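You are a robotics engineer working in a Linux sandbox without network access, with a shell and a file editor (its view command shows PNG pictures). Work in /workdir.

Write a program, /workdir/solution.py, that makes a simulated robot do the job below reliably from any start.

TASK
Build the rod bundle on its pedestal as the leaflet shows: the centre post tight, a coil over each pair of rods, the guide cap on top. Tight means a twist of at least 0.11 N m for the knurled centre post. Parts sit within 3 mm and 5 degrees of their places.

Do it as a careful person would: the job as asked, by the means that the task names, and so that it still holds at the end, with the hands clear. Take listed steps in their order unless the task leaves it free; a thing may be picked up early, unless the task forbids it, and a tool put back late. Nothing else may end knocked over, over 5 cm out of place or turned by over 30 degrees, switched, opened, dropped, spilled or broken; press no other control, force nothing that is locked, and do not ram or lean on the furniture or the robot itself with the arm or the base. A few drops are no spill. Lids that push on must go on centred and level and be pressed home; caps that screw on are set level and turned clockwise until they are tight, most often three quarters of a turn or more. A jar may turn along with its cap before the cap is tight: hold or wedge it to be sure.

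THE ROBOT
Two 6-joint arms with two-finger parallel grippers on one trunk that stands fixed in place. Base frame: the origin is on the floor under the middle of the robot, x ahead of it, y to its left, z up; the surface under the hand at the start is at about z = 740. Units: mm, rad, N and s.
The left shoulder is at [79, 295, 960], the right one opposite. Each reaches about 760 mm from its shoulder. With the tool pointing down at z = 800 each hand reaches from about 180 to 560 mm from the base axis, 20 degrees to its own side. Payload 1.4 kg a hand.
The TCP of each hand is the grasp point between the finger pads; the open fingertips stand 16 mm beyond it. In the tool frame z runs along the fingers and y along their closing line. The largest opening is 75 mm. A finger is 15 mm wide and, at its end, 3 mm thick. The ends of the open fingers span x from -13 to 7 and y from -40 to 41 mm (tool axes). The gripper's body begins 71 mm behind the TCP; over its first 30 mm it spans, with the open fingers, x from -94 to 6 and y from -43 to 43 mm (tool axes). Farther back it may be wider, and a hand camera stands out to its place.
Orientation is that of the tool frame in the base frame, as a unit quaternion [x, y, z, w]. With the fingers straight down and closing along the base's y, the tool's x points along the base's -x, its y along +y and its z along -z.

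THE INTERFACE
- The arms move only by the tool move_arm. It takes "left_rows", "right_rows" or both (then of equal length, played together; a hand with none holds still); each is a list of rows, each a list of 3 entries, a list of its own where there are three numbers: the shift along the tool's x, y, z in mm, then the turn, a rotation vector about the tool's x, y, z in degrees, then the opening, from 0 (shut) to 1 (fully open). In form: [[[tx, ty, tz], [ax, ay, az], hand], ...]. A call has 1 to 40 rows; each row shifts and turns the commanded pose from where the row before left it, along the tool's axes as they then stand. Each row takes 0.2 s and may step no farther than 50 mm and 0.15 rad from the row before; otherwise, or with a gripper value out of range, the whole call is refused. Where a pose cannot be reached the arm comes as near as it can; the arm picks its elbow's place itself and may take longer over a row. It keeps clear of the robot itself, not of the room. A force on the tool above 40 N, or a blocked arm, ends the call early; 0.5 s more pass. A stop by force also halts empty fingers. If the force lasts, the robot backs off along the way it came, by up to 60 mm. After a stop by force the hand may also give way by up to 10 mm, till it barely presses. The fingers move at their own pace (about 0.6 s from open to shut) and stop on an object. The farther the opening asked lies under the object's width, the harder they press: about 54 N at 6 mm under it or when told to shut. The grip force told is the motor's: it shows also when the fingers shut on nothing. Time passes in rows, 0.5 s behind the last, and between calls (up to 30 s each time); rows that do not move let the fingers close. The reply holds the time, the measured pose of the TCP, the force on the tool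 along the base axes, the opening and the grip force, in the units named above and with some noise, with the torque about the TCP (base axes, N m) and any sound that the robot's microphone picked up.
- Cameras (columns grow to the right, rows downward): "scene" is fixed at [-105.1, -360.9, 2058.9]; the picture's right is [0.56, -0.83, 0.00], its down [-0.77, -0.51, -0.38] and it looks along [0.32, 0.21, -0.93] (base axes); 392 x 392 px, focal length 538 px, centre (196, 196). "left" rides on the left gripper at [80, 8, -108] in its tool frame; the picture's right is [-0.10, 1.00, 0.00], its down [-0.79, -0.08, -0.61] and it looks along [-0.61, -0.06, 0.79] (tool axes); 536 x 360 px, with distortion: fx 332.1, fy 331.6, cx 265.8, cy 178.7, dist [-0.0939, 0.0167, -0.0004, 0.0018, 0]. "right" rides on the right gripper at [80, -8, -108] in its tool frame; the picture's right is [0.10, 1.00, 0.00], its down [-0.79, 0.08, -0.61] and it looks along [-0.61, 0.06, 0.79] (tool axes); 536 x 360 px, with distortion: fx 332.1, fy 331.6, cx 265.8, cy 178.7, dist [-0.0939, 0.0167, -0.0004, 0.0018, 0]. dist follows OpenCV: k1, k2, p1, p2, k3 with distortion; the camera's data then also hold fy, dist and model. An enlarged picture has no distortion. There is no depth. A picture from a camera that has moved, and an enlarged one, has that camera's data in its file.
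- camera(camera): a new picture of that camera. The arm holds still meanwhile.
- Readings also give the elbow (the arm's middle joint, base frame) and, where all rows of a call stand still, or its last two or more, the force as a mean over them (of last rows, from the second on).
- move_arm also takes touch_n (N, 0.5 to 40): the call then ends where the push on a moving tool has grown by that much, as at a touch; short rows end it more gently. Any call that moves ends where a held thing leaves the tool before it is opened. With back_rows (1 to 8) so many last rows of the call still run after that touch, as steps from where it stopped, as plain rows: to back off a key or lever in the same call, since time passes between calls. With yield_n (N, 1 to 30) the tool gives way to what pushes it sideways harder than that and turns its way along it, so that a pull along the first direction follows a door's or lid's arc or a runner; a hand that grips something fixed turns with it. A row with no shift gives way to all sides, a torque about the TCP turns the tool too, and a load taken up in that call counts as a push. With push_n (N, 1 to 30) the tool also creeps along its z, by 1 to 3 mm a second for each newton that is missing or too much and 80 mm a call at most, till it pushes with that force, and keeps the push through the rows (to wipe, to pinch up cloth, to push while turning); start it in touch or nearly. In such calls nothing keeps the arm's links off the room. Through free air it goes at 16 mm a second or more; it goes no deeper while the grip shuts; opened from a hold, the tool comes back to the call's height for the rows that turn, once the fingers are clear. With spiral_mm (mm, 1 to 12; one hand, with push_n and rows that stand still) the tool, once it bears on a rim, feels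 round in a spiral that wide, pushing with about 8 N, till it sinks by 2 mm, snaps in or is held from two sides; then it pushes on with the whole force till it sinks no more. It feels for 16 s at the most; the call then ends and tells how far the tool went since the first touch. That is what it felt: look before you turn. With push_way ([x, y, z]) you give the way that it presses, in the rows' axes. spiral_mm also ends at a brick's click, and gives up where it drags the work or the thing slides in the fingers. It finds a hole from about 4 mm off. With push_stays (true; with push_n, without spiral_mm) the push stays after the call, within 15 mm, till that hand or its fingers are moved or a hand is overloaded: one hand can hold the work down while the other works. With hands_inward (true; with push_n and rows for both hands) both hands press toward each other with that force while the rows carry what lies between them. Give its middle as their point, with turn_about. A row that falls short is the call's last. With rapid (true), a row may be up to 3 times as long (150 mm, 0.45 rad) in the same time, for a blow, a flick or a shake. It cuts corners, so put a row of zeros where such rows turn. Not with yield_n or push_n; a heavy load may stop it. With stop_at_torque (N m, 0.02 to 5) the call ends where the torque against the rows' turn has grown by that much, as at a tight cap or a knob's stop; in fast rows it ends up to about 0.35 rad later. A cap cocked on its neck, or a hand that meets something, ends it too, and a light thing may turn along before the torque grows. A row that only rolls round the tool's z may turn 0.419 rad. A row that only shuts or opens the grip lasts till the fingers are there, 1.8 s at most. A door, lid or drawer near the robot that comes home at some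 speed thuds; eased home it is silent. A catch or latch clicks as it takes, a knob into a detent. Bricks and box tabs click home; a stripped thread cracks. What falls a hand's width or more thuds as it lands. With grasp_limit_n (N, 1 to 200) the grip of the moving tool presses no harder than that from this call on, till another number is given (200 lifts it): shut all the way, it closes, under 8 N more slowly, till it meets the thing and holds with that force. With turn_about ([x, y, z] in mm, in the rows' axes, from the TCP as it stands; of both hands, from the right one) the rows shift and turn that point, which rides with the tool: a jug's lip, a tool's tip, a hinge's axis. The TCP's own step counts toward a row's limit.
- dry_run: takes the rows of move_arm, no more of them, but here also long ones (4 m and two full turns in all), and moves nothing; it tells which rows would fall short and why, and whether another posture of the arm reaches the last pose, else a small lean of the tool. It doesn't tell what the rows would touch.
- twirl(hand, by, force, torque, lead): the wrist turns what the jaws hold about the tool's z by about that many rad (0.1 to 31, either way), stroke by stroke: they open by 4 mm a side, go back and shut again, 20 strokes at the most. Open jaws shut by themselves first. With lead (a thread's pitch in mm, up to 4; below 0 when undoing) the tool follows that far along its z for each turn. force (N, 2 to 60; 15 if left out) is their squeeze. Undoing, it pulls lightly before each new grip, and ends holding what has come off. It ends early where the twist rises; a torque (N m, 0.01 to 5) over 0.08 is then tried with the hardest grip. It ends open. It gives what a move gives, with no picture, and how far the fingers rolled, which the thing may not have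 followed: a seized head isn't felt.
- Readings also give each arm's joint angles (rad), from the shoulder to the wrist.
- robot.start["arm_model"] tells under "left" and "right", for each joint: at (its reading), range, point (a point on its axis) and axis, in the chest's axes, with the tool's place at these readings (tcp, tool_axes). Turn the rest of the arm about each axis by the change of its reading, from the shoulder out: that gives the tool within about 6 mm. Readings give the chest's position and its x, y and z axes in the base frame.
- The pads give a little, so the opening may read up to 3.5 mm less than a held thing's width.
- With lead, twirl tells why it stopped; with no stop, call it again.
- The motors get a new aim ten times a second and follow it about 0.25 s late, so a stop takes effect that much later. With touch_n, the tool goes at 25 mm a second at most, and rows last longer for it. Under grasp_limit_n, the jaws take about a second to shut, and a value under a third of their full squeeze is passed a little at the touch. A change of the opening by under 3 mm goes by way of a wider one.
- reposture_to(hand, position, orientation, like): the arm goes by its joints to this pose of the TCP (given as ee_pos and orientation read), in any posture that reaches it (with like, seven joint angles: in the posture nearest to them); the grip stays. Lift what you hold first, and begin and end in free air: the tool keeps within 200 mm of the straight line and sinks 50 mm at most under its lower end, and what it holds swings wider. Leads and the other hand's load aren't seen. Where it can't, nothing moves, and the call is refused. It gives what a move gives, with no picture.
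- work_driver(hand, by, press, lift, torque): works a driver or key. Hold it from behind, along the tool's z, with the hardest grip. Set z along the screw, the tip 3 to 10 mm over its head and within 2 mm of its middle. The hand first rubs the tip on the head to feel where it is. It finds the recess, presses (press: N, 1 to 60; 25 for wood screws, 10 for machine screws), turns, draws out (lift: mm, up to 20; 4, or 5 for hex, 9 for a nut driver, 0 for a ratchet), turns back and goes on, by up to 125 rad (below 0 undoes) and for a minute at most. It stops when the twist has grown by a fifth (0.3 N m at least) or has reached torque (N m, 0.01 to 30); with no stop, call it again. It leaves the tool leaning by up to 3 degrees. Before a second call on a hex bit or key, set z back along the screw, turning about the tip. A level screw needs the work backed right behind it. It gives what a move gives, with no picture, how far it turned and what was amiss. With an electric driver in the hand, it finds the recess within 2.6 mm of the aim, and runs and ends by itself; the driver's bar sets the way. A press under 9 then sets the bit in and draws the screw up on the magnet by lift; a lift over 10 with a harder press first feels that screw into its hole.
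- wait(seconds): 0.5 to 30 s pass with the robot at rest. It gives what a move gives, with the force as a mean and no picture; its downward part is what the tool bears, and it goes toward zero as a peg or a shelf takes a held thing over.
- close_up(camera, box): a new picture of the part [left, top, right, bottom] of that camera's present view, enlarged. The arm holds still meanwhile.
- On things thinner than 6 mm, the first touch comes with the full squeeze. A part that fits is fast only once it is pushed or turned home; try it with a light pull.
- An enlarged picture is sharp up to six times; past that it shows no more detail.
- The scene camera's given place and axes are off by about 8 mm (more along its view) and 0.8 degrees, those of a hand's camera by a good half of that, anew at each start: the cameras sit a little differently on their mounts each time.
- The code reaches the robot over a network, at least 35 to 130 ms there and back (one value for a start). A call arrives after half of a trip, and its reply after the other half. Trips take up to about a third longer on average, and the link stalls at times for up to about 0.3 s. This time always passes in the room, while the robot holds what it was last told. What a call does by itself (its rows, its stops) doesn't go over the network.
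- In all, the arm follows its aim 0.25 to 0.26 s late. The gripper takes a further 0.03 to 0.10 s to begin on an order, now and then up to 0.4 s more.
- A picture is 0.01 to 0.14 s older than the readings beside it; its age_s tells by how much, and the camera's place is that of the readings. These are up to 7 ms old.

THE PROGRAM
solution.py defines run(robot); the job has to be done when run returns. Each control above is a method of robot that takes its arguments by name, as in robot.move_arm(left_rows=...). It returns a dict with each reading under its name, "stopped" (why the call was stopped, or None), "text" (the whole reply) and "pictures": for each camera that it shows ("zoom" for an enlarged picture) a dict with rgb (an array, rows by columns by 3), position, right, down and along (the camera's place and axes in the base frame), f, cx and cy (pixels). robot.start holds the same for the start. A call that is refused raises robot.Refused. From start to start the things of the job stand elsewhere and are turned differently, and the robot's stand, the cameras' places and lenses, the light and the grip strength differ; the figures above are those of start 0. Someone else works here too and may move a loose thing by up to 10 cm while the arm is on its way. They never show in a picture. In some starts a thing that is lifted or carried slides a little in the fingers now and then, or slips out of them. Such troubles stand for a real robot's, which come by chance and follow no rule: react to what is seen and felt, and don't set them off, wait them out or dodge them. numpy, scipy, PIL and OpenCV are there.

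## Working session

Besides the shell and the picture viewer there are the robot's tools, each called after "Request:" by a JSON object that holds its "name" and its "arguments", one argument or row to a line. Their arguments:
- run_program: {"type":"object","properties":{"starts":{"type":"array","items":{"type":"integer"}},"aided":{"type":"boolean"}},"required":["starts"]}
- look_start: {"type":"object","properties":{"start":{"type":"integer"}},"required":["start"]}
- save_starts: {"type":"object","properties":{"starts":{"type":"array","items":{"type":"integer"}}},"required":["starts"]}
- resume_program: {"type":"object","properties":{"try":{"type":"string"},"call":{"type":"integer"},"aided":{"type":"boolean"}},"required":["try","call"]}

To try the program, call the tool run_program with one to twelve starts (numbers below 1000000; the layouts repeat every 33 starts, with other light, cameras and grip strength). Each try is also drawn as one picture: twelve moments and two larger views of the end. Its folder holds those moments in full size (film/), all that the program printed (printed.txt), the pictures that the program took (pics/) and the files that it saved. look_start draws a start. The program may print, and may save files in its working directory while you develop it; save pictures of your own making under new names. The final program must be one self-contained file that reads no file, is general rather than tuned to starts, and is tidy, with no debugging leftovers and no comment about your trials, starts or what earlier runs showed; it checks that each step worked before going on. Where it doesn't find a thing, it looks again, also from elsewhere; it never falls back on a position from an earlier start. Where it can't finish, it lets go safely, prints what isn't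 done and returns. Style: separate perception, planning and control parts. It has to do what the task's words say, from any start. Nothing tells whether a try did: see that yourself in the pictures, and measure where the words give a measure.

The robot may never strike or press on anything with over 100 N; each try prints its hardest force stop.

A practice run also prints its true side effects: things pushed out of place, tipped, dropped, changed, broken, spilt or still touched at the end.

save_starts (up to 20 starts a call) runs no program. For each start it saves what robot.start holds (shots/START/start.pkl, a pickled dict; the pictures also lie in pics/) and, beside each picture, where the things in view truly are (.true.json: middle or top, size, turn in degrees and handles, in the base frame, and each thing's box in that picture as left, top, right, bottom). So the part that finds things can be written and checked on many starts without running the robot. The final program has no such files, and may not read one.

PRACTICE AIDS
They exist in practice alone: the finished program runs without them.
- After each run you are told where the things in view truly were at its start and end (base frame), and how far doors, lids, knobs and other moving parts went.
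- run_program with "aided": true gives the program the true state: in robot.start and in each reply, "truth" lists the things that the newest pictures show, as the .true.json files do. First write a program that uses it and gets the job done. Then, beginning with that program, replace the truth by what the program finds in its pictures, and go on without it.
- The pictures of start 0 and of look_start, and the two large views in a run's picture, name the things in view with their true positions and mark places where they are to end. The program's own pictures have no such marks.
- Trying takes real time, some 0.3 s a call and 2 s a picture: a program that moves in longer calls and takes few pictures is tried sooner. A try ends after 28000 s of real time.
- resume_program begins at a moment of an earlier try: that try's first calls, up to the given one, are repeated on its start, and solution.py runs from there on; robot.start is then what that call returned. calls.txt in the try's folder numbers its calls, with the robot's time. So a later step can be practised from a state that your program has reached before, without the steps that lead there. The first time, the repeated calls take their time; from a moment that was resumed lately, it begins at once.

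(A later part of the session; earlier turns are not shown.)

View /workdir/v/b.png

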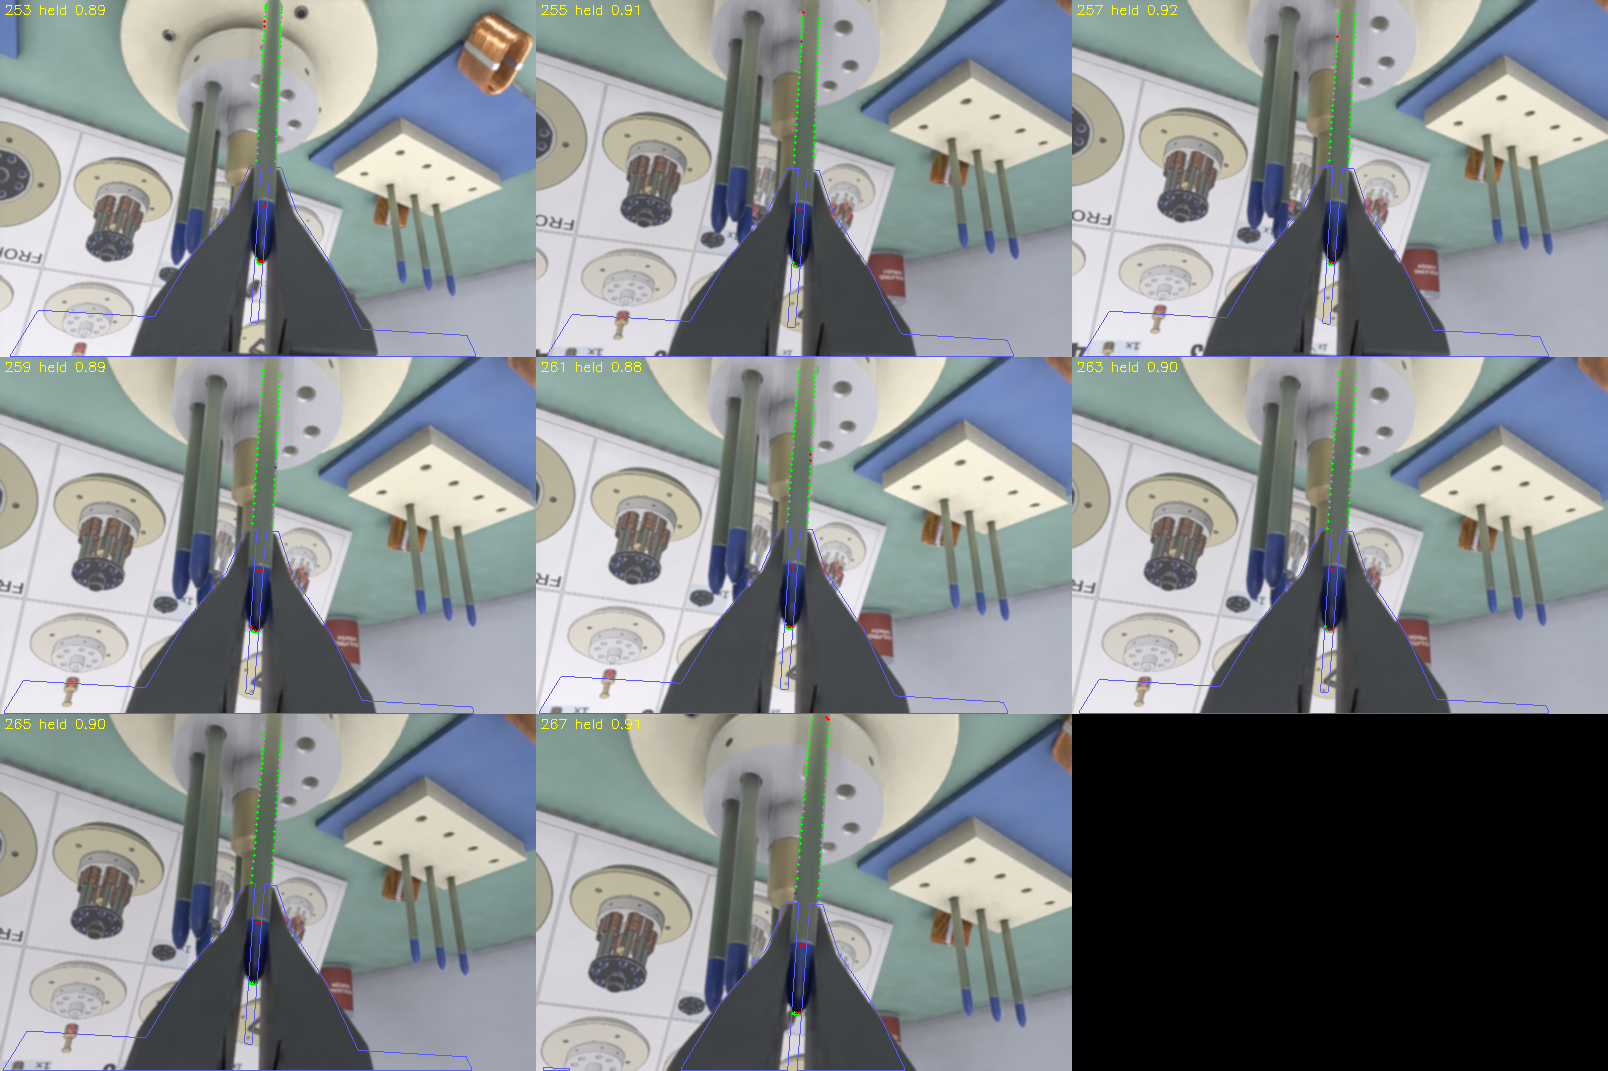

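View /workdir/v/a.png

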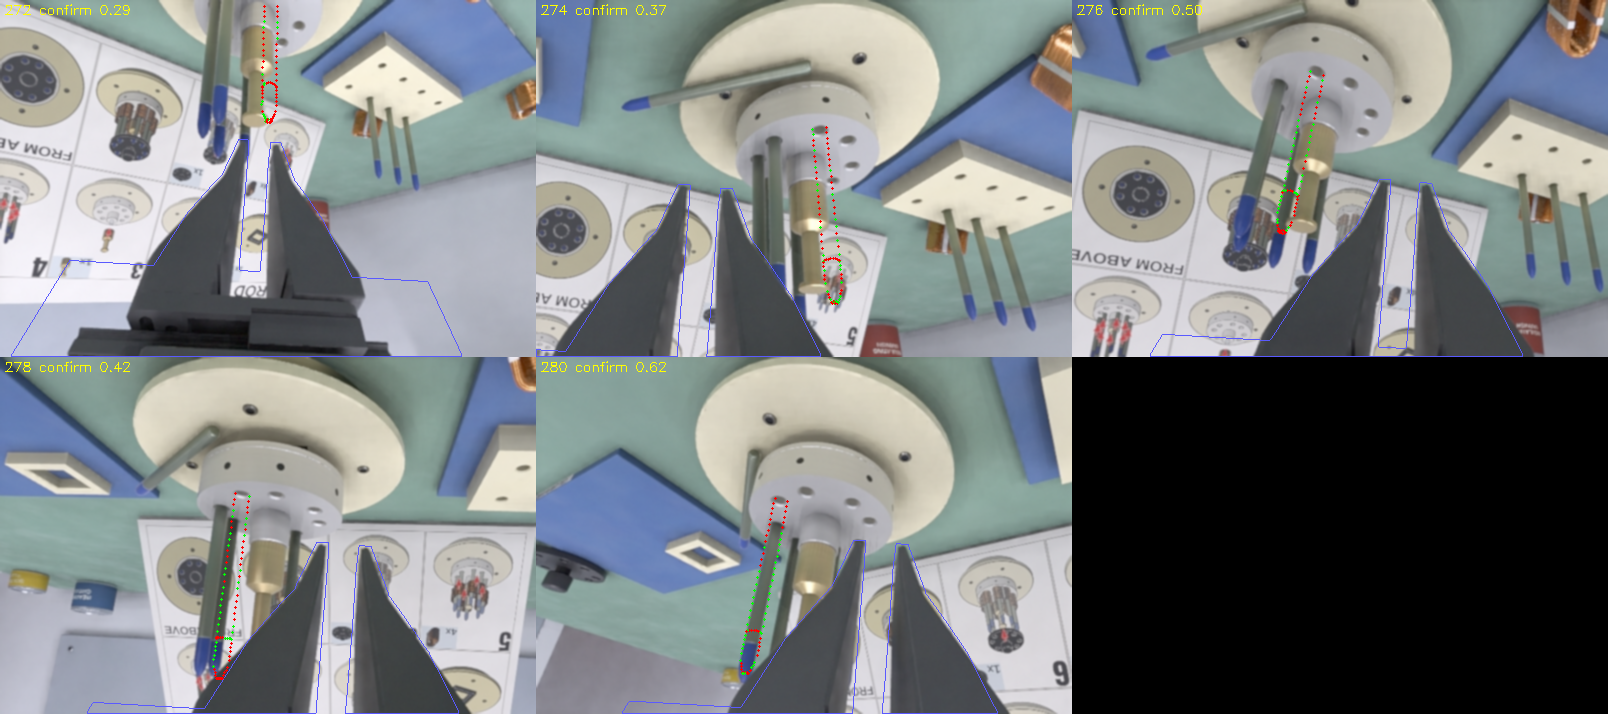

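```bash
cd /workdir && sed -n 1,360p src/f_planning.py
```

```text
# =====================================================================================
# Planning
# =====================================================================================
class Setback(Exception):
    """A step didn't go as planned; it may be tried again."""


class Scene:
    """What is known to be in the way."""

    SHELF = np.array([0.0, 0.0, 826.0]), np.array([165.0, 440.0, 36.0])  # the plate that the arms stand on
    MOUNT = (60.0, 300.0), 68.0, 1010.0  # the left arm's foot on it: place, radius, top
    FAR = 40.0  # greater gaps than this aren't told apart
    CELLS = np.stack(grid(np.arange(190, 720, 20.0), np.arange(-590, 591, 20.0), [TABLE_Z + 4]), -1)

    def __init__(self):
        self.things = []
        self.bounds = np.array([(-np.inf, -np.inf), (np.inf, np.inf)])
        self.spots = np.zeros((0, 4))
        self.gone = []  # things that weren't there at a closer look
        self.chances = np.ones(len(self.CELLS))  # how likely a missing part is to lie at each cell of the table

    def loose(self, shape):
        return [thing for thing in self.things if thing.shape is shape and not thing.fitted]

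    def fitted(self, shape):
        return [thing for thing in self.things if thing.shape is shape and thing.fitted]

    @property
    def bases(self):
        """The things whose poses are so well known that a camera's pose may be taken from them."""
        return [thing for thing in self.fitted(PEDESTAL) + self.fitted(COLLAR) if thing.score]

    def missing(self, shape):
        return shape.count - sum(thing.shape is shape for thing in self.things)

    def rods_in(self, rack):
        return [rod for rod in self.loose(ROD) if rack.shape is RACK and rack.distance(apply(rod.pose, 8 * UP)) < 0]

    def holder(self, part):
        """The rack for a rod that stands in it, else the part itself."""
        return next((rack for rack in self.loose(RACK) if part in self.rods_in(rack)), part)

    def places_taken(self, rack):
        feet = [apply(inverse(rack.pose), rod.pose[:3, 3]) for rod in self.rods_in(rack)]
        return RACK.PLACES[np.array([np.argmin(distance(RACK.PLACES, foot)) for foot in feet], int)]

    def move_rack(self, rack, seen):
        """Takes over a new fit of the rack; the rods in it go along."""
        for rod, moved in zip(self.rods_in(rack), racked_rods(seen, self.places_taken(rack))):
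            rod.pose, rod.cov, rod.inspected = moved.pose, moved.cov, True
        rack.pose, rack.cov = seen.pose, seen.cov

    def lose(self, thing):
        """It is no longer known where a thing lies, but it is likely to be near where it was."""
        self.things = [other for other in self.things if other is not thing]
        self.chances = 1 + 100 * np.exp(-(distance(self.CELLS[:, :2], thing.middle[:2]) / 110) ** 2)

    def forget(self, thing):
        """A close look has shown that a thing isn't there."""
        self.gone.append(thing)
        self.lose(thing)

    def distrust(self, thing):
        """A thing wasn't seen as expected.  It is to be inspected anew; the second time, it is forgotten."""
        for other in [thing, *self.rods_in(self.holder(thing))]:
            other.inspected = False
        if self.letdowns(thing):
            self.lose(thing)
        self.gone.append(replace(thing))

    def letdowns(self, thing):
        """How often a closer look has found no such thing at this place."""
        return sum(old.shape is thing.shape and distance(old.middle, thing.middle) < 20 for old in self.gone)

    def is_covered(self, part):
        """Whether a part lies so far under the pedestal's plate that it can't be lifted."""
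        P = apply(inverse(self.fitted(PEDESTAL)[0].pose), part.shape.spheres(part.pose)[:, :3])
        return P[:, 2].max() < 0 and np.hypot(P[:, 0], P[:, 1]).min() < PEDESTAL.RADIUS - 8

    def floors(self, shape=None, point=None):
        """Heights of what a thing may lie on: the table or a board, and the tops of what stands near a point."""
        floors = [TABLE_Z + 4]
        for thing in self.things if shape else ():
            if distance(point[:2], thing.pose[:2, 3]) < thing.shape.size / 2 and thing.shape is not shape:
                if thing.shape in (PEDESTAL, RACK, COLLAR):
                    floors.append(thing.pose[2, 3])
                elif thing.shape is ROD and shape is CAP:
                    floors.append(thing.top[2])
        return sorted({2.0 * round(floor / 2) for floor in floors})

    def on_table(self, P):
        return np.all((P[..., :2] > self.bounds[0] + (5, 50)) & (P[..., :2] < np.minimum(self.bounds[1] - 20, 850)), -1)

    def body_distance(self, P):
        """Distance to the room that the robot keeps free around itself."""
        (x, y), radius, top = self.MOUNT
        feet = joined_distance(np.hypot(P[:, 0] - x, abs(P[:, 1]) - y) - radius, P[:, 2] - top)
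        return np.minimum(box_distance(P, *self.SHELF) - 8, feet)

    def gap_to_things(self, spheres, ignore=()):
        """The least gap to anything but the table, for each set of spheres (..., n, 4).  Its sides count as walls."""
        centres, radii = spheres.reshape(-1, 4)[:, :3], spheres[..., 3].ravel()
        low, high = np.array(centres.T - radii, order="C"), np.array(centres.T + radii, order="C")
        gaps = np.minimum(np.minimum(self.bounds[1, 1] - high[1], low[1] - self.bounds[0, 1]), self.FAR)
        solids = [(apply(thing.pose, thing.shape.corners), thing.distance)
                  for thing in self.things if thing not in ignore]
        for corners, gap in solids + [(box_corners(self.SHELF[0], self.SHELF[1] + (8, 8, 150)), self.body_distance)]:
            near = np.flatnonzero(low[2] < corners[:, 2].max() + self.FAR)
            for axis in (1, 0):
                near = near[(low[axis, near] < corners[:, axis].max() + self.FAR)
                            & (high[axis, near] > corners[:, axis].min() - self.FAR)]
            if len(near):
                gaps[near] = np.minimum(gaps[near], gap(centres[near]) - radii[near])
        return gaps.reshape(spheres.shape[:-1]).min(-1)

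    def gaps_at(self, P, ignore=()):
        """The same for each of some points."""
        return self.gap_to_things(np.concatenate([P, 0 * P[..., :1]], -1)[..., None, :], ignore)

    def sight_gaps(self, eyes, P, ignore=()):
        """How near the line of sight from each eye to each point passes by things."""
        P = np.array(P)[:, None]
        return self.gaps_at(P + unit(eyes[:, None, None] - P) * np.arange(20, 130, 6)[:, None], ignore).min(-1)

    def unhidden(self, view, target=None):
        """The view, with the things that may stand in front of a target, or of the table, counted as hidden."""
        reach, height = (distance(view.eye, target.middle), target.middle[2]) if target else (np.inf, TABLE_Z)
        return view.without([piece for thing in self.things if thing is not target
                             for piece in thing.pieces()
                             if distance(view.eye, piece).min() < reach and piece[:, 2].max() > height + 1
                             and apply(inverse(view.camera), piece)[:, 2].min() > 20])


def gap_to_table(spheres):
    """The big spheres also keep over the flat things that lie on the table."""
    radii = spheres[..., 3]
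    return (spheres[..., 2] - TABLE_Z - radii - np.where(radii > 10, 15, 0)).min(-1)


def carried(T, spheres):
    """Spheres (n, 4) at each of the poses T."""
    centres = apply(T, spheres[:, :3])
    return np.concatenate([centres, np.broadcast_to(spheres[:, 3:], centres.shape[:-1] + (1,))], -1)


def hand_spheres(arm, q, opening, load=None):
    """Spheres for the hand, the forearm and a load (a thing in the tool's frame) at joint angles q."""
    spheres = arm.gripper.spheres(opening)
    if load is not None:
        spheres = np.vstack([spheres, load.shape.spheres(load.pose)])
    return np.concatenate([carried(arm.kinematics.tool(q), spheres), arm_spheres(arm.kinematics, q)], -2)


def hand_clearance(scene, arm, q, opening=0.0):
    """The room that a hand has on its way.  It keeps well over the table, where things may have been moved."""
    spheres = hand_spheres(arm, q, max(opening, arm.opening, arm.width), arm.held)
    return np.minimum(scene.gap_to_things(spheres), 0.3 * gap_to_table(spheres))


def height_to_clear(scene, arm, opening):
    """How far a hand has to rise to be free of things, also while its fingers go to another opening."""
    heights = np.arange(0, 131, 10.0)
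    q = arm.kinematics.joints(rise(heights) @ arm.tool)
    gaps = np.min([scene.gap_to_things(hand_spheres(arm, q, wide, arm.held))
                   for wide in np.linspace(arm.width, opening, 5)], axis=0)
    in_reach = np.cumprod((arm.kinematics.margin(q) > 0.03) | (heights == 0))
    return heights[np.argmax(np.where(in_reach, np.minimum(gaps, 3), -np.inf))]


def joint_line(kinematics, a, b, step, angle=0.13):
    """Joint angles from a to b, so dense that the tool shifts by at most step and turns by at most angle."""
    tools = kinematics.ideal_tool(np.linspace(a, b, 9))
    moves = untwist(inverse(tools[:-1]) @ tools[1:])
    need = 8 * max(distance(moves[:, :3], 0).max() / step, distance(moves[:, 3:], 0).max() / angle)
    return np.linspace(a, b, int(need) + 2)[1:]


def tool_line(kinematics, a, b, step):
    """Joint angles that take the tool straight from pose a to pose b."""
    move = untwist(inverse(a) @ b)
    count = int(max(np.linalg.norm(move[:3]) / step, np.linalg.norm(move[3:]) / 0.1)) + 1
    return kinematics.joints(a @ twist(np.outer(np.arange(1, count + 1) / count, move)))


def plan_route(scene, arm, goal, wanted=18.0):
    """Corners of a free route in joint space.  At each end it may go up, or first sideways and then up."""
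    kinematics = arm.kinematics

    def gaps(q):
        return hand_clearance(scene, arm, q)

    def exits(q, floor):
        """Ways out of one end, as (length, joint angles along the way)."""
        tool, found = kinematics.tool(q), []
        for aside in np.vstack([np.zeros(3), circle(65, (0, 0, 0), 8)]):
            moved = shift(aside) @ tool
            path = np.vstack([q, tool_line(kinematics, tool, moved, 9),
                              tool_line(kinematics, moved, rise(199.0) @ moved, 12.5)])
            good = np.cumprod((kinematics.margin(path) > min(0.03, kinematics.margin(q))) & (gaps(path) > floor)).sum()
            for up in (0, 2, 4, 6, 9, 12, 16):
                if len(path) - 16 + up <= good:
                    found.append((1.5 * np.linalg.norm(aside) + 12.5 * up, path[:len(path) - 16 + up]))
        return found or [(0.0, q[None])]

    ends = [min(wanted, gap) for gap in gaps(np.array([arm.joints, goal]))]

    def shortfall(a, b, step):
        path = joint_line(kinematics, a, b, step, step / 120)
        places = kinematics.tool(path)[:, :3, 3]
        need = np.min([gap - 1.5 + 0.15 * distance(places, kinematics.tool(q)[:3, 3])
                       for gap, q in zip(ends, (arm.joints, goal))], axis=0)
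        return (np.minimum(need, wanted) - gaps(path)).max()

    if shortfall(arm.joints, goal, 10) <= 0:
        return [goal[None]]
    outs, ins = exits(arm.joints, ends[0] - 2.5), exits(goal, ends[1] - 2.5)
    pairs = sorted(((a + b, out, into) for a, out in outs for b, into in ins), key=lambda pair: pair[0])
    best = (np.inf, None)
    for via in ([], [arm.raised((arm.joints[0] + goal[0]) / 2)]):
        for _, out, into in pairs[:40] + pairs[40::max(1, len(pairs) // 80)]:
            corners = [out[-1], *via, into[-1]]
            if max(shortfall(a, b, 35) for a, b in zip(corners, corners[1:])) < best[0]:
                lack = max(shortfall(a, b, 10) for a, b in zip(corners, corners[1:]))
                best = min(best, (lack, [out, *[q[None] for q in via], into[-1:], into[::-1]]), key=lambda b: b[0])
                if lack <= 0:
                    return best[1]
    if best[0] > wanted - 6:
        raise Setback("no free route")
    return best[1]


def paced(scene, arm, path):
    """A path with shorter steps where it comes near things, as the arm strays from it at speed."""
    gaps = scene.gap_to_things(hand_spheres(arm, np.array(path), max(arm.opening, arm.width), arm.held))
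    steps = np.interp([gaps[i:i + 3].min() for i in range(len(path) - 1)], (10, 28), (16, 50))
    return np.vstack([joint_line(arm.kinematics, a, b, step, step / 300) for a, b, step in zip(path, path[1:], steps)])


def viewpoints(scene, arm, point, ranges, gap=25.0):
    """Joint angles from which the hand's camera sees a point past the fingers, and the ways it then looks."""
    kinematics = arm.kinematics
    heading = np.arctan2(*(point - kinematics.base)[1::-1])
    yaw, pitch, across, up, reach = grid(np.arange(-75, 76, 25), np.arange(-30, 41, 14), (-0.25, 0, 0.25),
                                         (-0.12, -0.3), ranges)
    hands = hand_down(heading + yaw * DEG, pitch * DEG)
    seen = apply(arm.mount, unit(np.c_[across, up, 1 + 0 * up]) * reach[:, None])
    tools = pose(hands[:, :3, :3], point - np.einsum("nij,nj->ni", hands[:, :3, :3], seen))
    q = kinematics.joints(tools)
    good = np.flatnonzero(kinematics.margin(q) > 0.12)
    eyes = (tools[good] @ arm.mount)[:, :3, 3]
    sight = np.linspace(eyes, point, 16, axis=1)[:, :-3]
    open_view = scene.gaps_at(sight, [thing for thing in scene.things if thing.shape is not LEAFLET]).min(1) > 5
    good, eyes = good[open_view], eyes[open_view]
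    free = np.concatenate([hand_clearance(scene, arm, part, Gripper.FULL) > gap for part in np.array_split(q[good], 8)])
    return q[good[free]], unit(point - eyes[free])


def spread_out(q, count):
    """So many of these joint angles, as unlike as can be, in the order of the wrist's roll."""
    if not len(q):
        return q
    scaled = q / (q.std(0) + 0.1)
    chosen = [int(np.argmax(distance(scaled, scaled.mean(0))))]
    while len(chosen) < min(count, len(q)):
        chosen.append(int(np.argmax(distance(scaled[:, None], scaled[chosen]).min(1))))
    return q[sorted(chosen, key=lambda i: q[i, 5])]


LIFT = 45.0    # the hand comes down on a part from this height, and lifts it as far
HOVER = 22.0   # the gap under a part when it is lined up with its seat
RELEASE = 6.0  # how much wider than a part the fingers open to let it go
STROKE_STEP = 7  # degrees between the poses of a stroke
RELAY = 3.0    # the cost of setting a part down on its way
RUN_UP = 7.0   # how far before a part the fingers come down to push it
DRAW = 90.0    # how far a rod is drawn out from under something


@dataclass(eq=False)
class Seat:
    """Where a part is to go: a place in the frame of a base, or of the world where there is no base."""

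    shape: Shape
    base: Thing
    place: np.ndarray
    entry: float = 0.0   # how far above the place the part first meets what it goes into or onto
    drops: tuple = (0,)  # how far it may be left to slide home by itself
    rods: tuple = ()     # the rods that it slides over
    part: Thing = None

    @property
    def pose(self):
        return self.place if self.base is None else self.base.pose @ self.place

    @property
    def mouth(self):
        """Where the middle of the part's underside is when it first meets the seat."""
        return apply(self.pose, self.shape.foot + UP * self.entry)

    def height(self, part):
        """How far the underside of a part is above where it is to be."""
        return (apply(part.pose, self.shape.foot) - apply(self.pose, self.shape.foot))[2]

    def depth(self, part):
        """How far a part has gone in."""
        return self.entry - self.height(part)

    @property
    def offset(self):
        """How far the part lies aside, along the seat's axes."""
        return apply(inverse(self.pose), self.part.pose[:3, 3]) * (1, 1, 0)

    @property
    def skew(self):
        """How far the part is turned about the upright."""
        return untwist(inverse(self.pose) @ self.part.pose)[5]

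    @property
    def measured(self):
        """Whether the part has been seen in the seat, and sharply enough to tell how it sits."""
        return self.part.score > 0 and (self.shape is not COIL or self.part.cov[5, 5] < (0.75 * DEG) ** 2)

    def doubt(self):
        """Forgets how the part was seen to sit."""
        self.part.pose = self.pose if self.shape.limits else self.part.pose
        self.part.cov, self.part.score = spread(self.pose, *self.shape.play, self.pose), 0.0

    def clear_height(self, drop):
        """How far above its place at the seat the hand goes when it has let go."""
        return max(self.entry + HOVER + 3, drop + LIFT)


def plan_seats(scene, arms, shape):
    """The seats for the parts of one kind, in the order in which they are best filled."""
    pedestal, socket = scene.fitted(PEDESTAL)[0], rise(PEDESTAL.SOCKET_HEIGHT + COLLAR.DISC)
    if shape is COLLAR:
        return [Seat(COLLAR, pedestal, socket, COLLAR.FOOT)]
    collar, rods = scene.fitted(COLLAR)[0], scene.fitted(ROD)
    if shape is POST:
        return [Seat(POST, collar, rise(COLLAR.HUB + POST.THREAD), COLLAR.STUD - COLLAR.HUB - POST.THREAD)]
    if shape is ROD:
        stock = np.mean([rod.middle for rod in scene.loose(ROD) or [collar]], axis=0)
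        shoulder = min((arm.kinematics.base for arm in arms), key=lambda base: distance(base, stock))
        seats = [Seat(ROD, collar, shift(hole - UP * COLLAR.DEPTH), COLLAR.DEPTH, (0, 8)) for hole in HOLES]
        return sorted(seats, key=lambda seat: -distance(seat.pose[:3, 3], shoulder))
    # The collar has some play in its socket, so the loose parts go by the middle of that play.
    square = inverse(collar.pose) @ pedestal.pose @ socket
    tips, top = ROD.LENGTH - COLLAR.DEPTH, COLLAR.HUB + POST.LENGTH
    if shape is CAP:
        return [Seat(CAP, collar, square @ rise(top + CAP.DISC), tips - top, rods=rods)]
    seats = [Seat(COIL, collar, square @ Q @ shift((PAIR_RADIUS, 0, COIL.HALF)), tips, range(0, 73, 8))
             for Q in QUARTERS]
    for seat in seats:
        seat.rods = sorted(rods, key=lambda rod: distance(rod.middle, seat.pose[:3, 3]))[:2]
    return sorted(seats, key=lambda seat: seat.pose[:3, 3] @ (-1, 0.3, 0))


@dataclass
```

```bash
cd /workdir && sed -n 360,700p src/f_planning.py
```

```text
@dataclass
class Grasp:
    cost: float
    arm: "Arm"
    frame: np.ndarray  # of the tool, in the part's frame
    width: float
    opening: float


def working_costs(scene, arm, tools, heights, opening, part=None):
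    """What it costs to work at each tool pose and straight above it; infinite without reach or room."""
    _, first, same = np.unique(np.rint(tools[:, :3] * (300, 300, 300, 3)).reshape(-1, 12) + 0.0, axis=0,
                               return_index=True, return_inverse=True)
    tools, costs = tools[first], np.full(len(first), np.inf)
    q = arm.kinematics.joints(rise(heights)[:, None] @ tools)
    margin = arm.kinematics.margin(q).min(0)
    good = np.flatnonzero((margin > 0.07) & (tools[:, 2, 2] < 0.1))
    spheres = hand_spheres(arm, q[:, good], opening)
    room, tight = scene.gap_to_things(spheres, [part]).min(0), gap_to_table(spheres).min(0)
    if part is not None:
        tight = np.minimum(tight, (part.distance(spheres[..., :3]) - spheres[..., 3]).min((0, 2)))
    lean = angle_between(tools[good, :3, 2], -UP)
    cost = (0.22 / margin[good]) ** 2 + 10 / np.maximum(room, 0.1) + 2 / np.maximum(tight, 0.1) + (lean / 0.8) ** 2
    costs[good] = np.where((room > 1.2) & (tight > 0.8), cost + arm.reluctance(q[-1, good]), np.inf)
    return costs[same.ravel()]


def sight_costs(scene, arm, tools, point, part=None):
    """What it costs that the camera, at each tool pose, sees a point badly or not at all."""
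    cameras = tools @ arm.mount
    seen = apply(inverse(cameras), [point])[:, 0]
    gaps = scene.sight_gaps(cameras[:, :3, 3], [point], [part])[:, 0]
    upward = -seen[:, 1] / seen[:, 2]
    return np.interp(upward, (0.25, 0.45, 0.5, 0.56, 0.8), (0, 1, 2, 7, 9)) + 0.4 * np.clip(6 - gaps, 0, 8)


def seating_costs(scene, arm, seat, frames, width):
    """Costs for each way to hold a part, each like turn of its seat, and each drop."""
    tools = (seat.pose @ seat.shape.alike @ frames[:, None]).reshape(-1, 4, 4)
    costs = np.stack([working_costs(scene, arm, tools, np.array([drop, seat.clear_height(drop)]), width + RELEASE)
                      + (drop / 30) ** 2 for drop in seat.drops], -1)
    good = np.isfinite(costs).any(1)
    lever = distance(apply(tools[good], [-np.array(Kinematics.TCP)])[:, 0, :2], seat.mouth[:2])
    costs[good] += (sight_costs(scene, arm, rise(seat.entry) @ tools[good], seat.mouth) + (lever / 60) ** 2)[:, None]
    return costs.reshape(len(frames), len(seat.shape.alike), -1)


def all_grasps(arms, shape):
    return [Grasp(grip.cost, arm, frame, grip.width, Gripper.FULL)
            for arm in arms for grip in shape.grips for frame in grip.frames()]


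def batches(grasps):
    """Grasps in groups of the same arm and width, each with its frames."""
    for arm, width in {(grasp.arm, grasp.width): None for grasp in grasps}:
        batch = [grasp for grasp in grasps if grasp.arm is arm and grasp.width == width]
        yield arm, width, batch, np.array([grasp.frame for grasp in batch])


def that_take(scene, grasps, part):
    """Those of the grasps that can take a part as it lies, with the cost of that added."""
    found = []
    for arm, width, batch, frames in batches([] if scene.is_covered(part) else grasps):
        openings = np.minimum(width + np.array([24, 16, 10]), Gripper.FULL)
        costs = np.array([working_costs(scene, arm, part.pose @ frames, np.array([0, 20, LIFT]), opening, part)
                          + 12 / (opening - width) for opening in openings])
        found += [replace(grasp, cost=grasp.cost + cost.min(), opening=openings[np.argmin(cost)])
                  for grasp, cost in zip(batch, costs.T) if np.isfinite(cost.min())]
    return found


def that_seat(scene, grasps, seat):
    """Those of the grasps that can bring a part to a seat, with the cost of that added."""
    found = []
    for arm, width, batch, frames in batches(grasps):
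        costs = seating_costs(scene, arm, seat, frames, width).min((1, 2))
        found += [replace(grasp, cost=grasp.cost + cost) for grasp, cost in zip(batch, costs) if np.isfinite(cost)]
    return found


def cheapest(grasps):
    return min(grasps, key=lambda grasp: grasp.cost, default=Grasp(np.inf, None, None, 0, 0))


def plan_hover(grasp, part):
    """Joint angles from which the hand comes down on a part: over all of it, if that is within reach."""
    goal, kinematics = part.pose @ grasp.frame, grasp.arm.kinematics
    over = apply(part.pose, part.shape.corners)[:, 2].max() + 18 - apply(goal, PAD)[2]
    q = kinematics.joints(rise(np.linspace(max(over, LIFT), LIFT, 4)) @ goal)
    return q[np.argmax(kinematics.margin(q) > 0.05)]


def plan_seating(scene, arm, seat):
    """The held part, described in that like turn which suits the seat best; the drop; and their cost."""
    costs = seating_costs(scene, arm, seat, inverse(arm.held.pose)[None], arm.width)[0]
    best, drop = np.unravel_index(np.argmin(costs), costs.shape)
    alike = seat.shape.alike[best]
    both = np.kron(np.eye(2), alike[:3, :3])
    held = replace(arm.held, pose=arm.held.pose @ inverse(alike), cov=both @ arm.held.cov @ both.T)
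    return held, seat.drops[drop], costs.min()


def free_spots(scene, shape, near):
    """Bare places on the table with room for a part, the nearest to a point first."""
    spots = scene.spots[scene.spots[:, 3] > shape.size / 2 + 12, :3]
    spots = spots[scene.gap_to_things(np.c_[spots, 0 * spots[:, 0] + shape.size / 2][:, None]) > 20]
    chosen = []
    for spot in spots[np.argsort(distance(spots, near))]:
        if len(chosen) < 14 and all(distance(spot, other) > 55 for other in chosen):
            chosen.append(spot)
    return chosen


def resting_seats(scene, shape, near):
    """Where a part may be set down upright, to be taken anew."""
    if shape is ROD:
        return [Seat(ROD, rack, shift(place - UP * RACK.DEPTH), RACK.DEPTH) for rack in scene.loose(RACK)
                for place in RACK.PLACES
                if all(distance(rod.pose[:3, 3], apply(rack.pose, place)) > 25 for rod in scene.loose(ROD))]
    return [Seat(shape, None, shift(spot - shape.foot) @ turned) for spot in free_spots(scene, shape, near)
            for turned in resting(range(0, 180, 30) if shape is COIL else (0,))]


def plan_laying_down(scene, arm, onward=()):
    """A pose of the tool at which the held part, however it sits in the fingers, just touches a bare spot.

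    If it can be, the part then lies so that one of the onward grasps can take it."""
    shape = arm.held.shape
    yaw, pitch = grid(range(-150, 181, 30), range(-40, 81, 5))
    hands = hand_down(yaw * DEG, pitch * DEG)
    parts = apply(hands, np.vstack(arm.held.pieces()))
    heights = parts.mean(1)[:, 2] - parts[..., 2].min(1)
    spots = free_spots(scene, shape, (arm.tool[:3, 3] + (280, 0, TABLE_Z)) / 2)[:8]
    if not spots:
        raise Setback("there is no bare spot on the table")
    tools = np.vstack([shift(spot - np.c_[parts.mean(1)[:, :2], parts[..., 2].min(1)]) @ hands for spot in spots])
    costs = np.tile(heights - heights.min(), len(spots))
    low = costs < 25
    costs[low] += working_costs(scene, arm, tools[low], np.array([0, LIFT]), arm.width + RELEASE)
    costs[~low] = np.inf
    best = [i for i in np.argsort(costs)[:40] if costs[i] < costs.min() + 8]
    if not best:
        raise Setback(f"the {shape.name} can't be laid down")
    after = [min(cheapest(that_take(scene, onward, Thing(shape, tools[i] @ arm.held.pose))).cost, 60) for i in best]
    return tools[best[np.argmin(costs[best] + after)]]


def plan_delivery(scene, grasps, onward, seat):
    """The best of the grasps for a seat, and the seat to go to with it: that one or a resting place.

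    Onward are all the grasps that could bring a part to the seat."""
    best = cheapest(that_seat(scene, grasps, seat)), seat
    least = cheapest(onward).cost
    if best[0].cost > cheapest(grasps).cost + least + RELAY + 5:
        onward = [grasp for grasp in onward if grasp.cost < least + 4]
        rests = [(cheapest(that_take(scene, onward, Thing(seat.shape, rest.pose))).cost + RELAY, rest)
                 for rest in resting_seats(scene, seat.shape, seat.pose[:3, 3] * (0.8, 0.5, 1))]
        for cost, rest in sorted(rests, key=lambda entry: entry[0]):
            if cost + cheapest(grasps).cost + 2 < best[0].cost:
                first = cheapest(that_seat(scene, grasps, rest))
                if first.cost + cost < best[0].cost:
                    best = replace(first, cost=first.cost + cost), rest
    return best


def plan_fetch(scene, arms, parts, seat):
    """Which of the parts to take for a seat, and how.  The last resort is a grasp to move a part to a better spot."""
    grasps = all_grasps(arms, seat.shape)
    onward = that_seat(scene, grasps, seat)
    least = cheapest(onward).cost
    options = [(cheapest(that_take(scene, onward, part)), part) for part in parts]
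    for part in parts:
        if min(grasp.cost for grasp, _ in options) > least + RELAY + 8:
            possible = that_take(scene, grasps, part)
            options.append((plan_delivery(scene, possible, onward, seat)[0], part))
            options.append((replace(cheapest(possible), cost=cheapest(possible).cost + 100), part))
    return min(options, key=lambda option: option[0].cost)


@dataclass
class Push:
    cost: float = np.inf
    arm: "Arm" = None
    touch: np.ndarray = None  # the pose of the tool where the fingers meet the part
    way: np.ndarray = None
    length: float = 0.0
    opening: float = 0.0      # open fingers pass the part instead, then shut on it and draw it back

    def pose(self, along):
        return shift(along * self.way) @ self.touch


def plan_push(scene, arms, part, point, way, length):
    """The best way for shut fingers to push a part so far, along a level line through a point of it."""
    yaw, pitch, lean = grid(np.arange(0, 360, 20), np.arange(-45, 76, 15), np.arange(-45, 46, 15))
    hands = shift(point) @ hand_down(yaw * DEG, pitch * DEG) @ turn("x", lean * DEG) @ shift(-TIP)
    pushes = [Push()]
    for arm in arms:
        tools = shift(-way * (part.shape.size + 20)) @ hands[arm.kinematics.margin(arm.kinematics.joints(hands)) > 0]
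        fingers = arm.gripper.spheres(0.0)
        fingers = fingers[fingers[:, 2] > -15]
        for _ in range(12 if len(tools) else 0):
            centres = apply(tools, fingers[:, :3])
            gaps = part.distance(centres) - fingers[:, 3]
            tools = shift(np.outer(gaps.min(1), way)) @ tools
        if len(tools):
            contacts = centres[np.arange(len(tools)), gaps.argmin(1)]
            costs = (np.linalg.norm(np.cross(contacts - point, way), axis=1) / 2.5) ** 2 + 10 * abs(gaps.min(1))
            costs += working_costs(scene, arm, shift(-RUN_UP * way) @ tools, np.array([0, 20, LIFT]), 0.0, part)
            costs += sight_costs(scene, arm, rise(20.0) @ shift(-RUN_UP * way) @ tools, part.middle, part)
            for along in np.linspace(0, length, 2 + int(length / 20))[1:]:
                good = np.flatnonzero(costs < 60)
                q = arm.kinematics.joints(shift(along * way) @ tools[good])
                free = scene.gap_to_things(hand_spheres(arm, q, 0.0), [part]) > 1
                costs[good] += np.where(free & (arm.kinematics.margin(q) > 0.05), 0, 60)
            if costs.min() < 60:
                pushes.append(Push(costs.min(), arm, tools[np.argmin(costs)], way, length))
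    return min(pushes, key=lambda push: push.cost)


def plan_correction(scene, arms, seat, extra):
    """The push that a coil or the cap needs to sit well, if any.  A coil can't be pushed outward."""
    (farthest, most), part, offset = seat.shape.limits, seat.part, seat.offset
    if seat.shape is COIL:
        if abs(seat.skew) > most:
            end = apply(part.pose, (COIL.OUTER, -np.sign(seat.skew) * PAIR_HALF, 11 - COIL.HALF))
            return plan_push(scene, arms, part, end, -seat.pose[:3, 0], 22 * abs(seat.skew) + extra)
        point, back = apply(part.pose, (3, 0, 11 - COIL.HALF)), -np.maximum(offset, (0, -np.inf, 0))
    else:
        point, back = apply(part.pose, -UP * CAP.DISC / 2), -offset
    if np.linalg.norm(offset) > farthest and np.linalg.norm(back) > 1:
        return plan_push(scene, arms, part, point, seat.pose[:3, :3] @ unit(back), np.linalg.norm(back) + extra)
    return None


def plan_pulls(scene, arm, rod):
    """Ways for the fingers to slide along the table over an end of a lying rod, and to draw it out."""
    opening, length = 2 * ROD.RADIUS + 10, 20.0
    yaw, pitch, overlap = grid((-15, 0, 15, 165, 180, 195), np.arange(-50, 51, 10), (3, 6, 12, 25))
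    fingers = arm.gripper.spheres(opening)
    for end in (rod.pose[:3, 3], apply(rod.pose, UP * (ROD.TAPER + 2))):
        way = unit((rod.middle - end) * (1, 1, 0))
        hands = hand_down(np.arctan2(way[1], way[0]) + yaw * DEG, pitch * DEG)
        tools = shift(end + np.outer(overlap, way)) @ hands @ shift(-TIP)
        tools = rise(1.5 - gap_to_table(carried(tools, fingers[fingers[:, 2] > 0]))) @ tools
        costs = 20 / overlap + np.mean([working_costs(scene, arm, shift(-back * way) @ tools, heights, opening, rod)
                                        for back, heights in ((0, np.zeros(1)), (12, np.zeros(1)),
                                                              (length + RUN_UP, np.array([0, 20, LIFT])),
                                                              (DRAW, np.array([0, LIFT])))], axis=0)
        if np.isfinite(costs.min()):
            yield Push(costs.min(), arm, shift(-length * way) @ tools[np.argmin(costs)], way, length, opening)


def plan_freeing(scene, arms, part):
    """A push or a pull that takes a part away from what hems it in.  A rod may first be pushed along itself."""
    spheres, options = part.shape.spheres(part.pose), []
    for way in circle(1, (0, 0, 0), 12):
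        gaps = scene.gap_to_things(carried(shift(np.outer(np.arange(0, 61, 4), way)), spheres + (0, 0, 3, 0)), [part])
        reach = min(distance(part.middle + 60 * way, arm.kinematics.base) for arm in arms)
        if gaps.min() > min(gaps[0], 0) - 2.5:
            options.append((3 * (gaps[0] - gaps.min()) - gaps[-1] + max(reach - 480, 0) / 5, way, 60.0))
    options, pushes = sorted(options, key=lambda option: option[0])[:6], [Push()]
    if part.shape is ROD and part.middle[2] < TABLE_Z + 8:
        pushes += [replace(pull, cost=pull.cost - 40) for arm in arms for pull in plan_pulls(scene, arm, part)]
        options += [(60 - length, sign * unit(part.pose[:3, 2] * (1, 1, 0)), length)
                    for sign in (1, -1) for length in (14.0, 20.0, 30.0)]
    for cost, way, length in options:
        push = plan_push(scene, arms, part, np.r_[part.middle[:2], max(part.middle[2], TABLE_Z + 6)], way, length)
        pushes.append(replace(push, cost=push.cost + cost))
    return min(pushes, key=lambda push: push.cost)


def side_view(scene, arm, thing, point, unlike, slant=0.7, ranges=(190, 240, 320)):
    """Joint angles for an open look at a point of a thing, from other sides than the given ways of looking."""
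    q, ways = viewpoints(scene, arm, point, ranges)
    if not len(q):
        raise Setback("no place to look from")
    eyes = (arm.kinematics.tool(q) @ arm.mount)[:, :3, 3]
    axis = np.linspace(2 * thing.middle - thing.top, thing.top, 5)
    hidden = scene.sight_gaps(eyes, axis, [thing, *scene.rods_in(thing)]) < 2
    costs = (sum(8 * np.maximum(0.7 - angle_between(ways, way), 0) for way in unlike) + distance(eyes, point) / 80
             + 6 * hidden.mean(1) + 4 * abs(angle_between(ways, -UP) - slant) + 0.5 * distance(q, arm.joints)
             + arm.reluctance(q))
    return q[np.argmin(costs)]


def plan_search(scene, arms):
    """The arm and the joint angles that show most of where a missing part may lie, and how well they show each cell."""
    cells = scene.CELLS
    chances = scene.chances * scene.on_table(cells) * (scene.gaps_at(cells) > 0)
    likeliest = cells[np.argmax(np.exp(-(distance(cells[:, None], cells) / 100) ** 2) @ chances)]
    options = []
    for arm in arms:
        for point in (likeliest, 0.7 * likeliest + 0.3 * cells.mean(0)):
            for joints in spread_out(viewpoints(scene, arm, point, (280, 360))[0], 25):
                view = scene.unhidden(arm.reseat(arm.first_view, joints))
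                clear = (view.shows(cells) * np.interp(distance(cells, view.eye), (330, 600), (1, 0))
                         * np.interp(angle_between(view.eye - cells, UP), (0.6, 1.2), (1, 0)))
                gain = clear @ chances * np.exp(-0.08 * (distance(joints, arm.joints) + arm.reluctance(joints)))
                options.append((gain, arm, joints, np.maximum(clear, 0.4 * (distance(cells, likeliest) < 100))))
    if not options:
        raise Setback("no place to look from")
    return max(options, key=lambda option: option[0])[1:]


def plan_look(scene, arms, parts, point, unlike):
    """The arm and the joint angles that show most of some fitted parts and of what they stand on."""
    options = [(np.inf, None, None)]
    for rank, arm in enumerate(arms):
        view, (q, _) = arm.reseat(arm.first_view, arm.joints), viewpoints(scene, arm, point, (190, 240, 300))
        for joints in spread_out(q, 40):
            view.camera = arm.kinematics.tool(joints) @ arm.mount
            counts = np.array([len(visible_edges(view.among([other for other in scene.things if other is not thing]),
                                                 thing.shape, thing.pose)) for thing in parts + scene.bases])
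            gain = np.sqrt(counts[:len(parts)].clip(0, 80)).mean() + min(counts[len(parts):].sum(), 150) / 35
            cost = (rank + 0.4 * distance(joints, arm.joints) + distance(view.eye, point) / 100 + arm.reluctance(joints)
                    + sum(6 * max(0.5 - angle_between(point - view.eye, way), 0) for way in unlike))
            options.append((cost - gain, arm, joints))
    _, arm, joints = min(options, key=lambda option: option[0])
    if arm is None:
        raise Setback("no place to look from")
    return arm, joints


def plan_stroke(scene, arms, post):
    """The longest clockwise turn that a hand can give the post: the arm, and its tool's poses in order."""
    strokes = []
    for arm in arms:
        for pitch in range(0, 41, 10):
            tools = post.pose @ replace(POST.grips[0], spins=range(360, -360, -STROKE_STEP), pitches=(pitch,)).frames()
            good = working_costs(scene, arm, tools, np.array([0, LIFT]), POST.LOOSE, post) < 7
            ends = np.flatnonzero(np.diff(np.r_[0, good, 0]))
            strokes += [(b - a - pitch / 5, arm, tools[a:b]) for a, b in zip(ends[::2], ends[1::2]) if b - a > 5]
    if not strokes:
        raise Setback("no hand can turn the post")
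    return max(strokes, key=lambda stroke: stroke[0])[1:]
```

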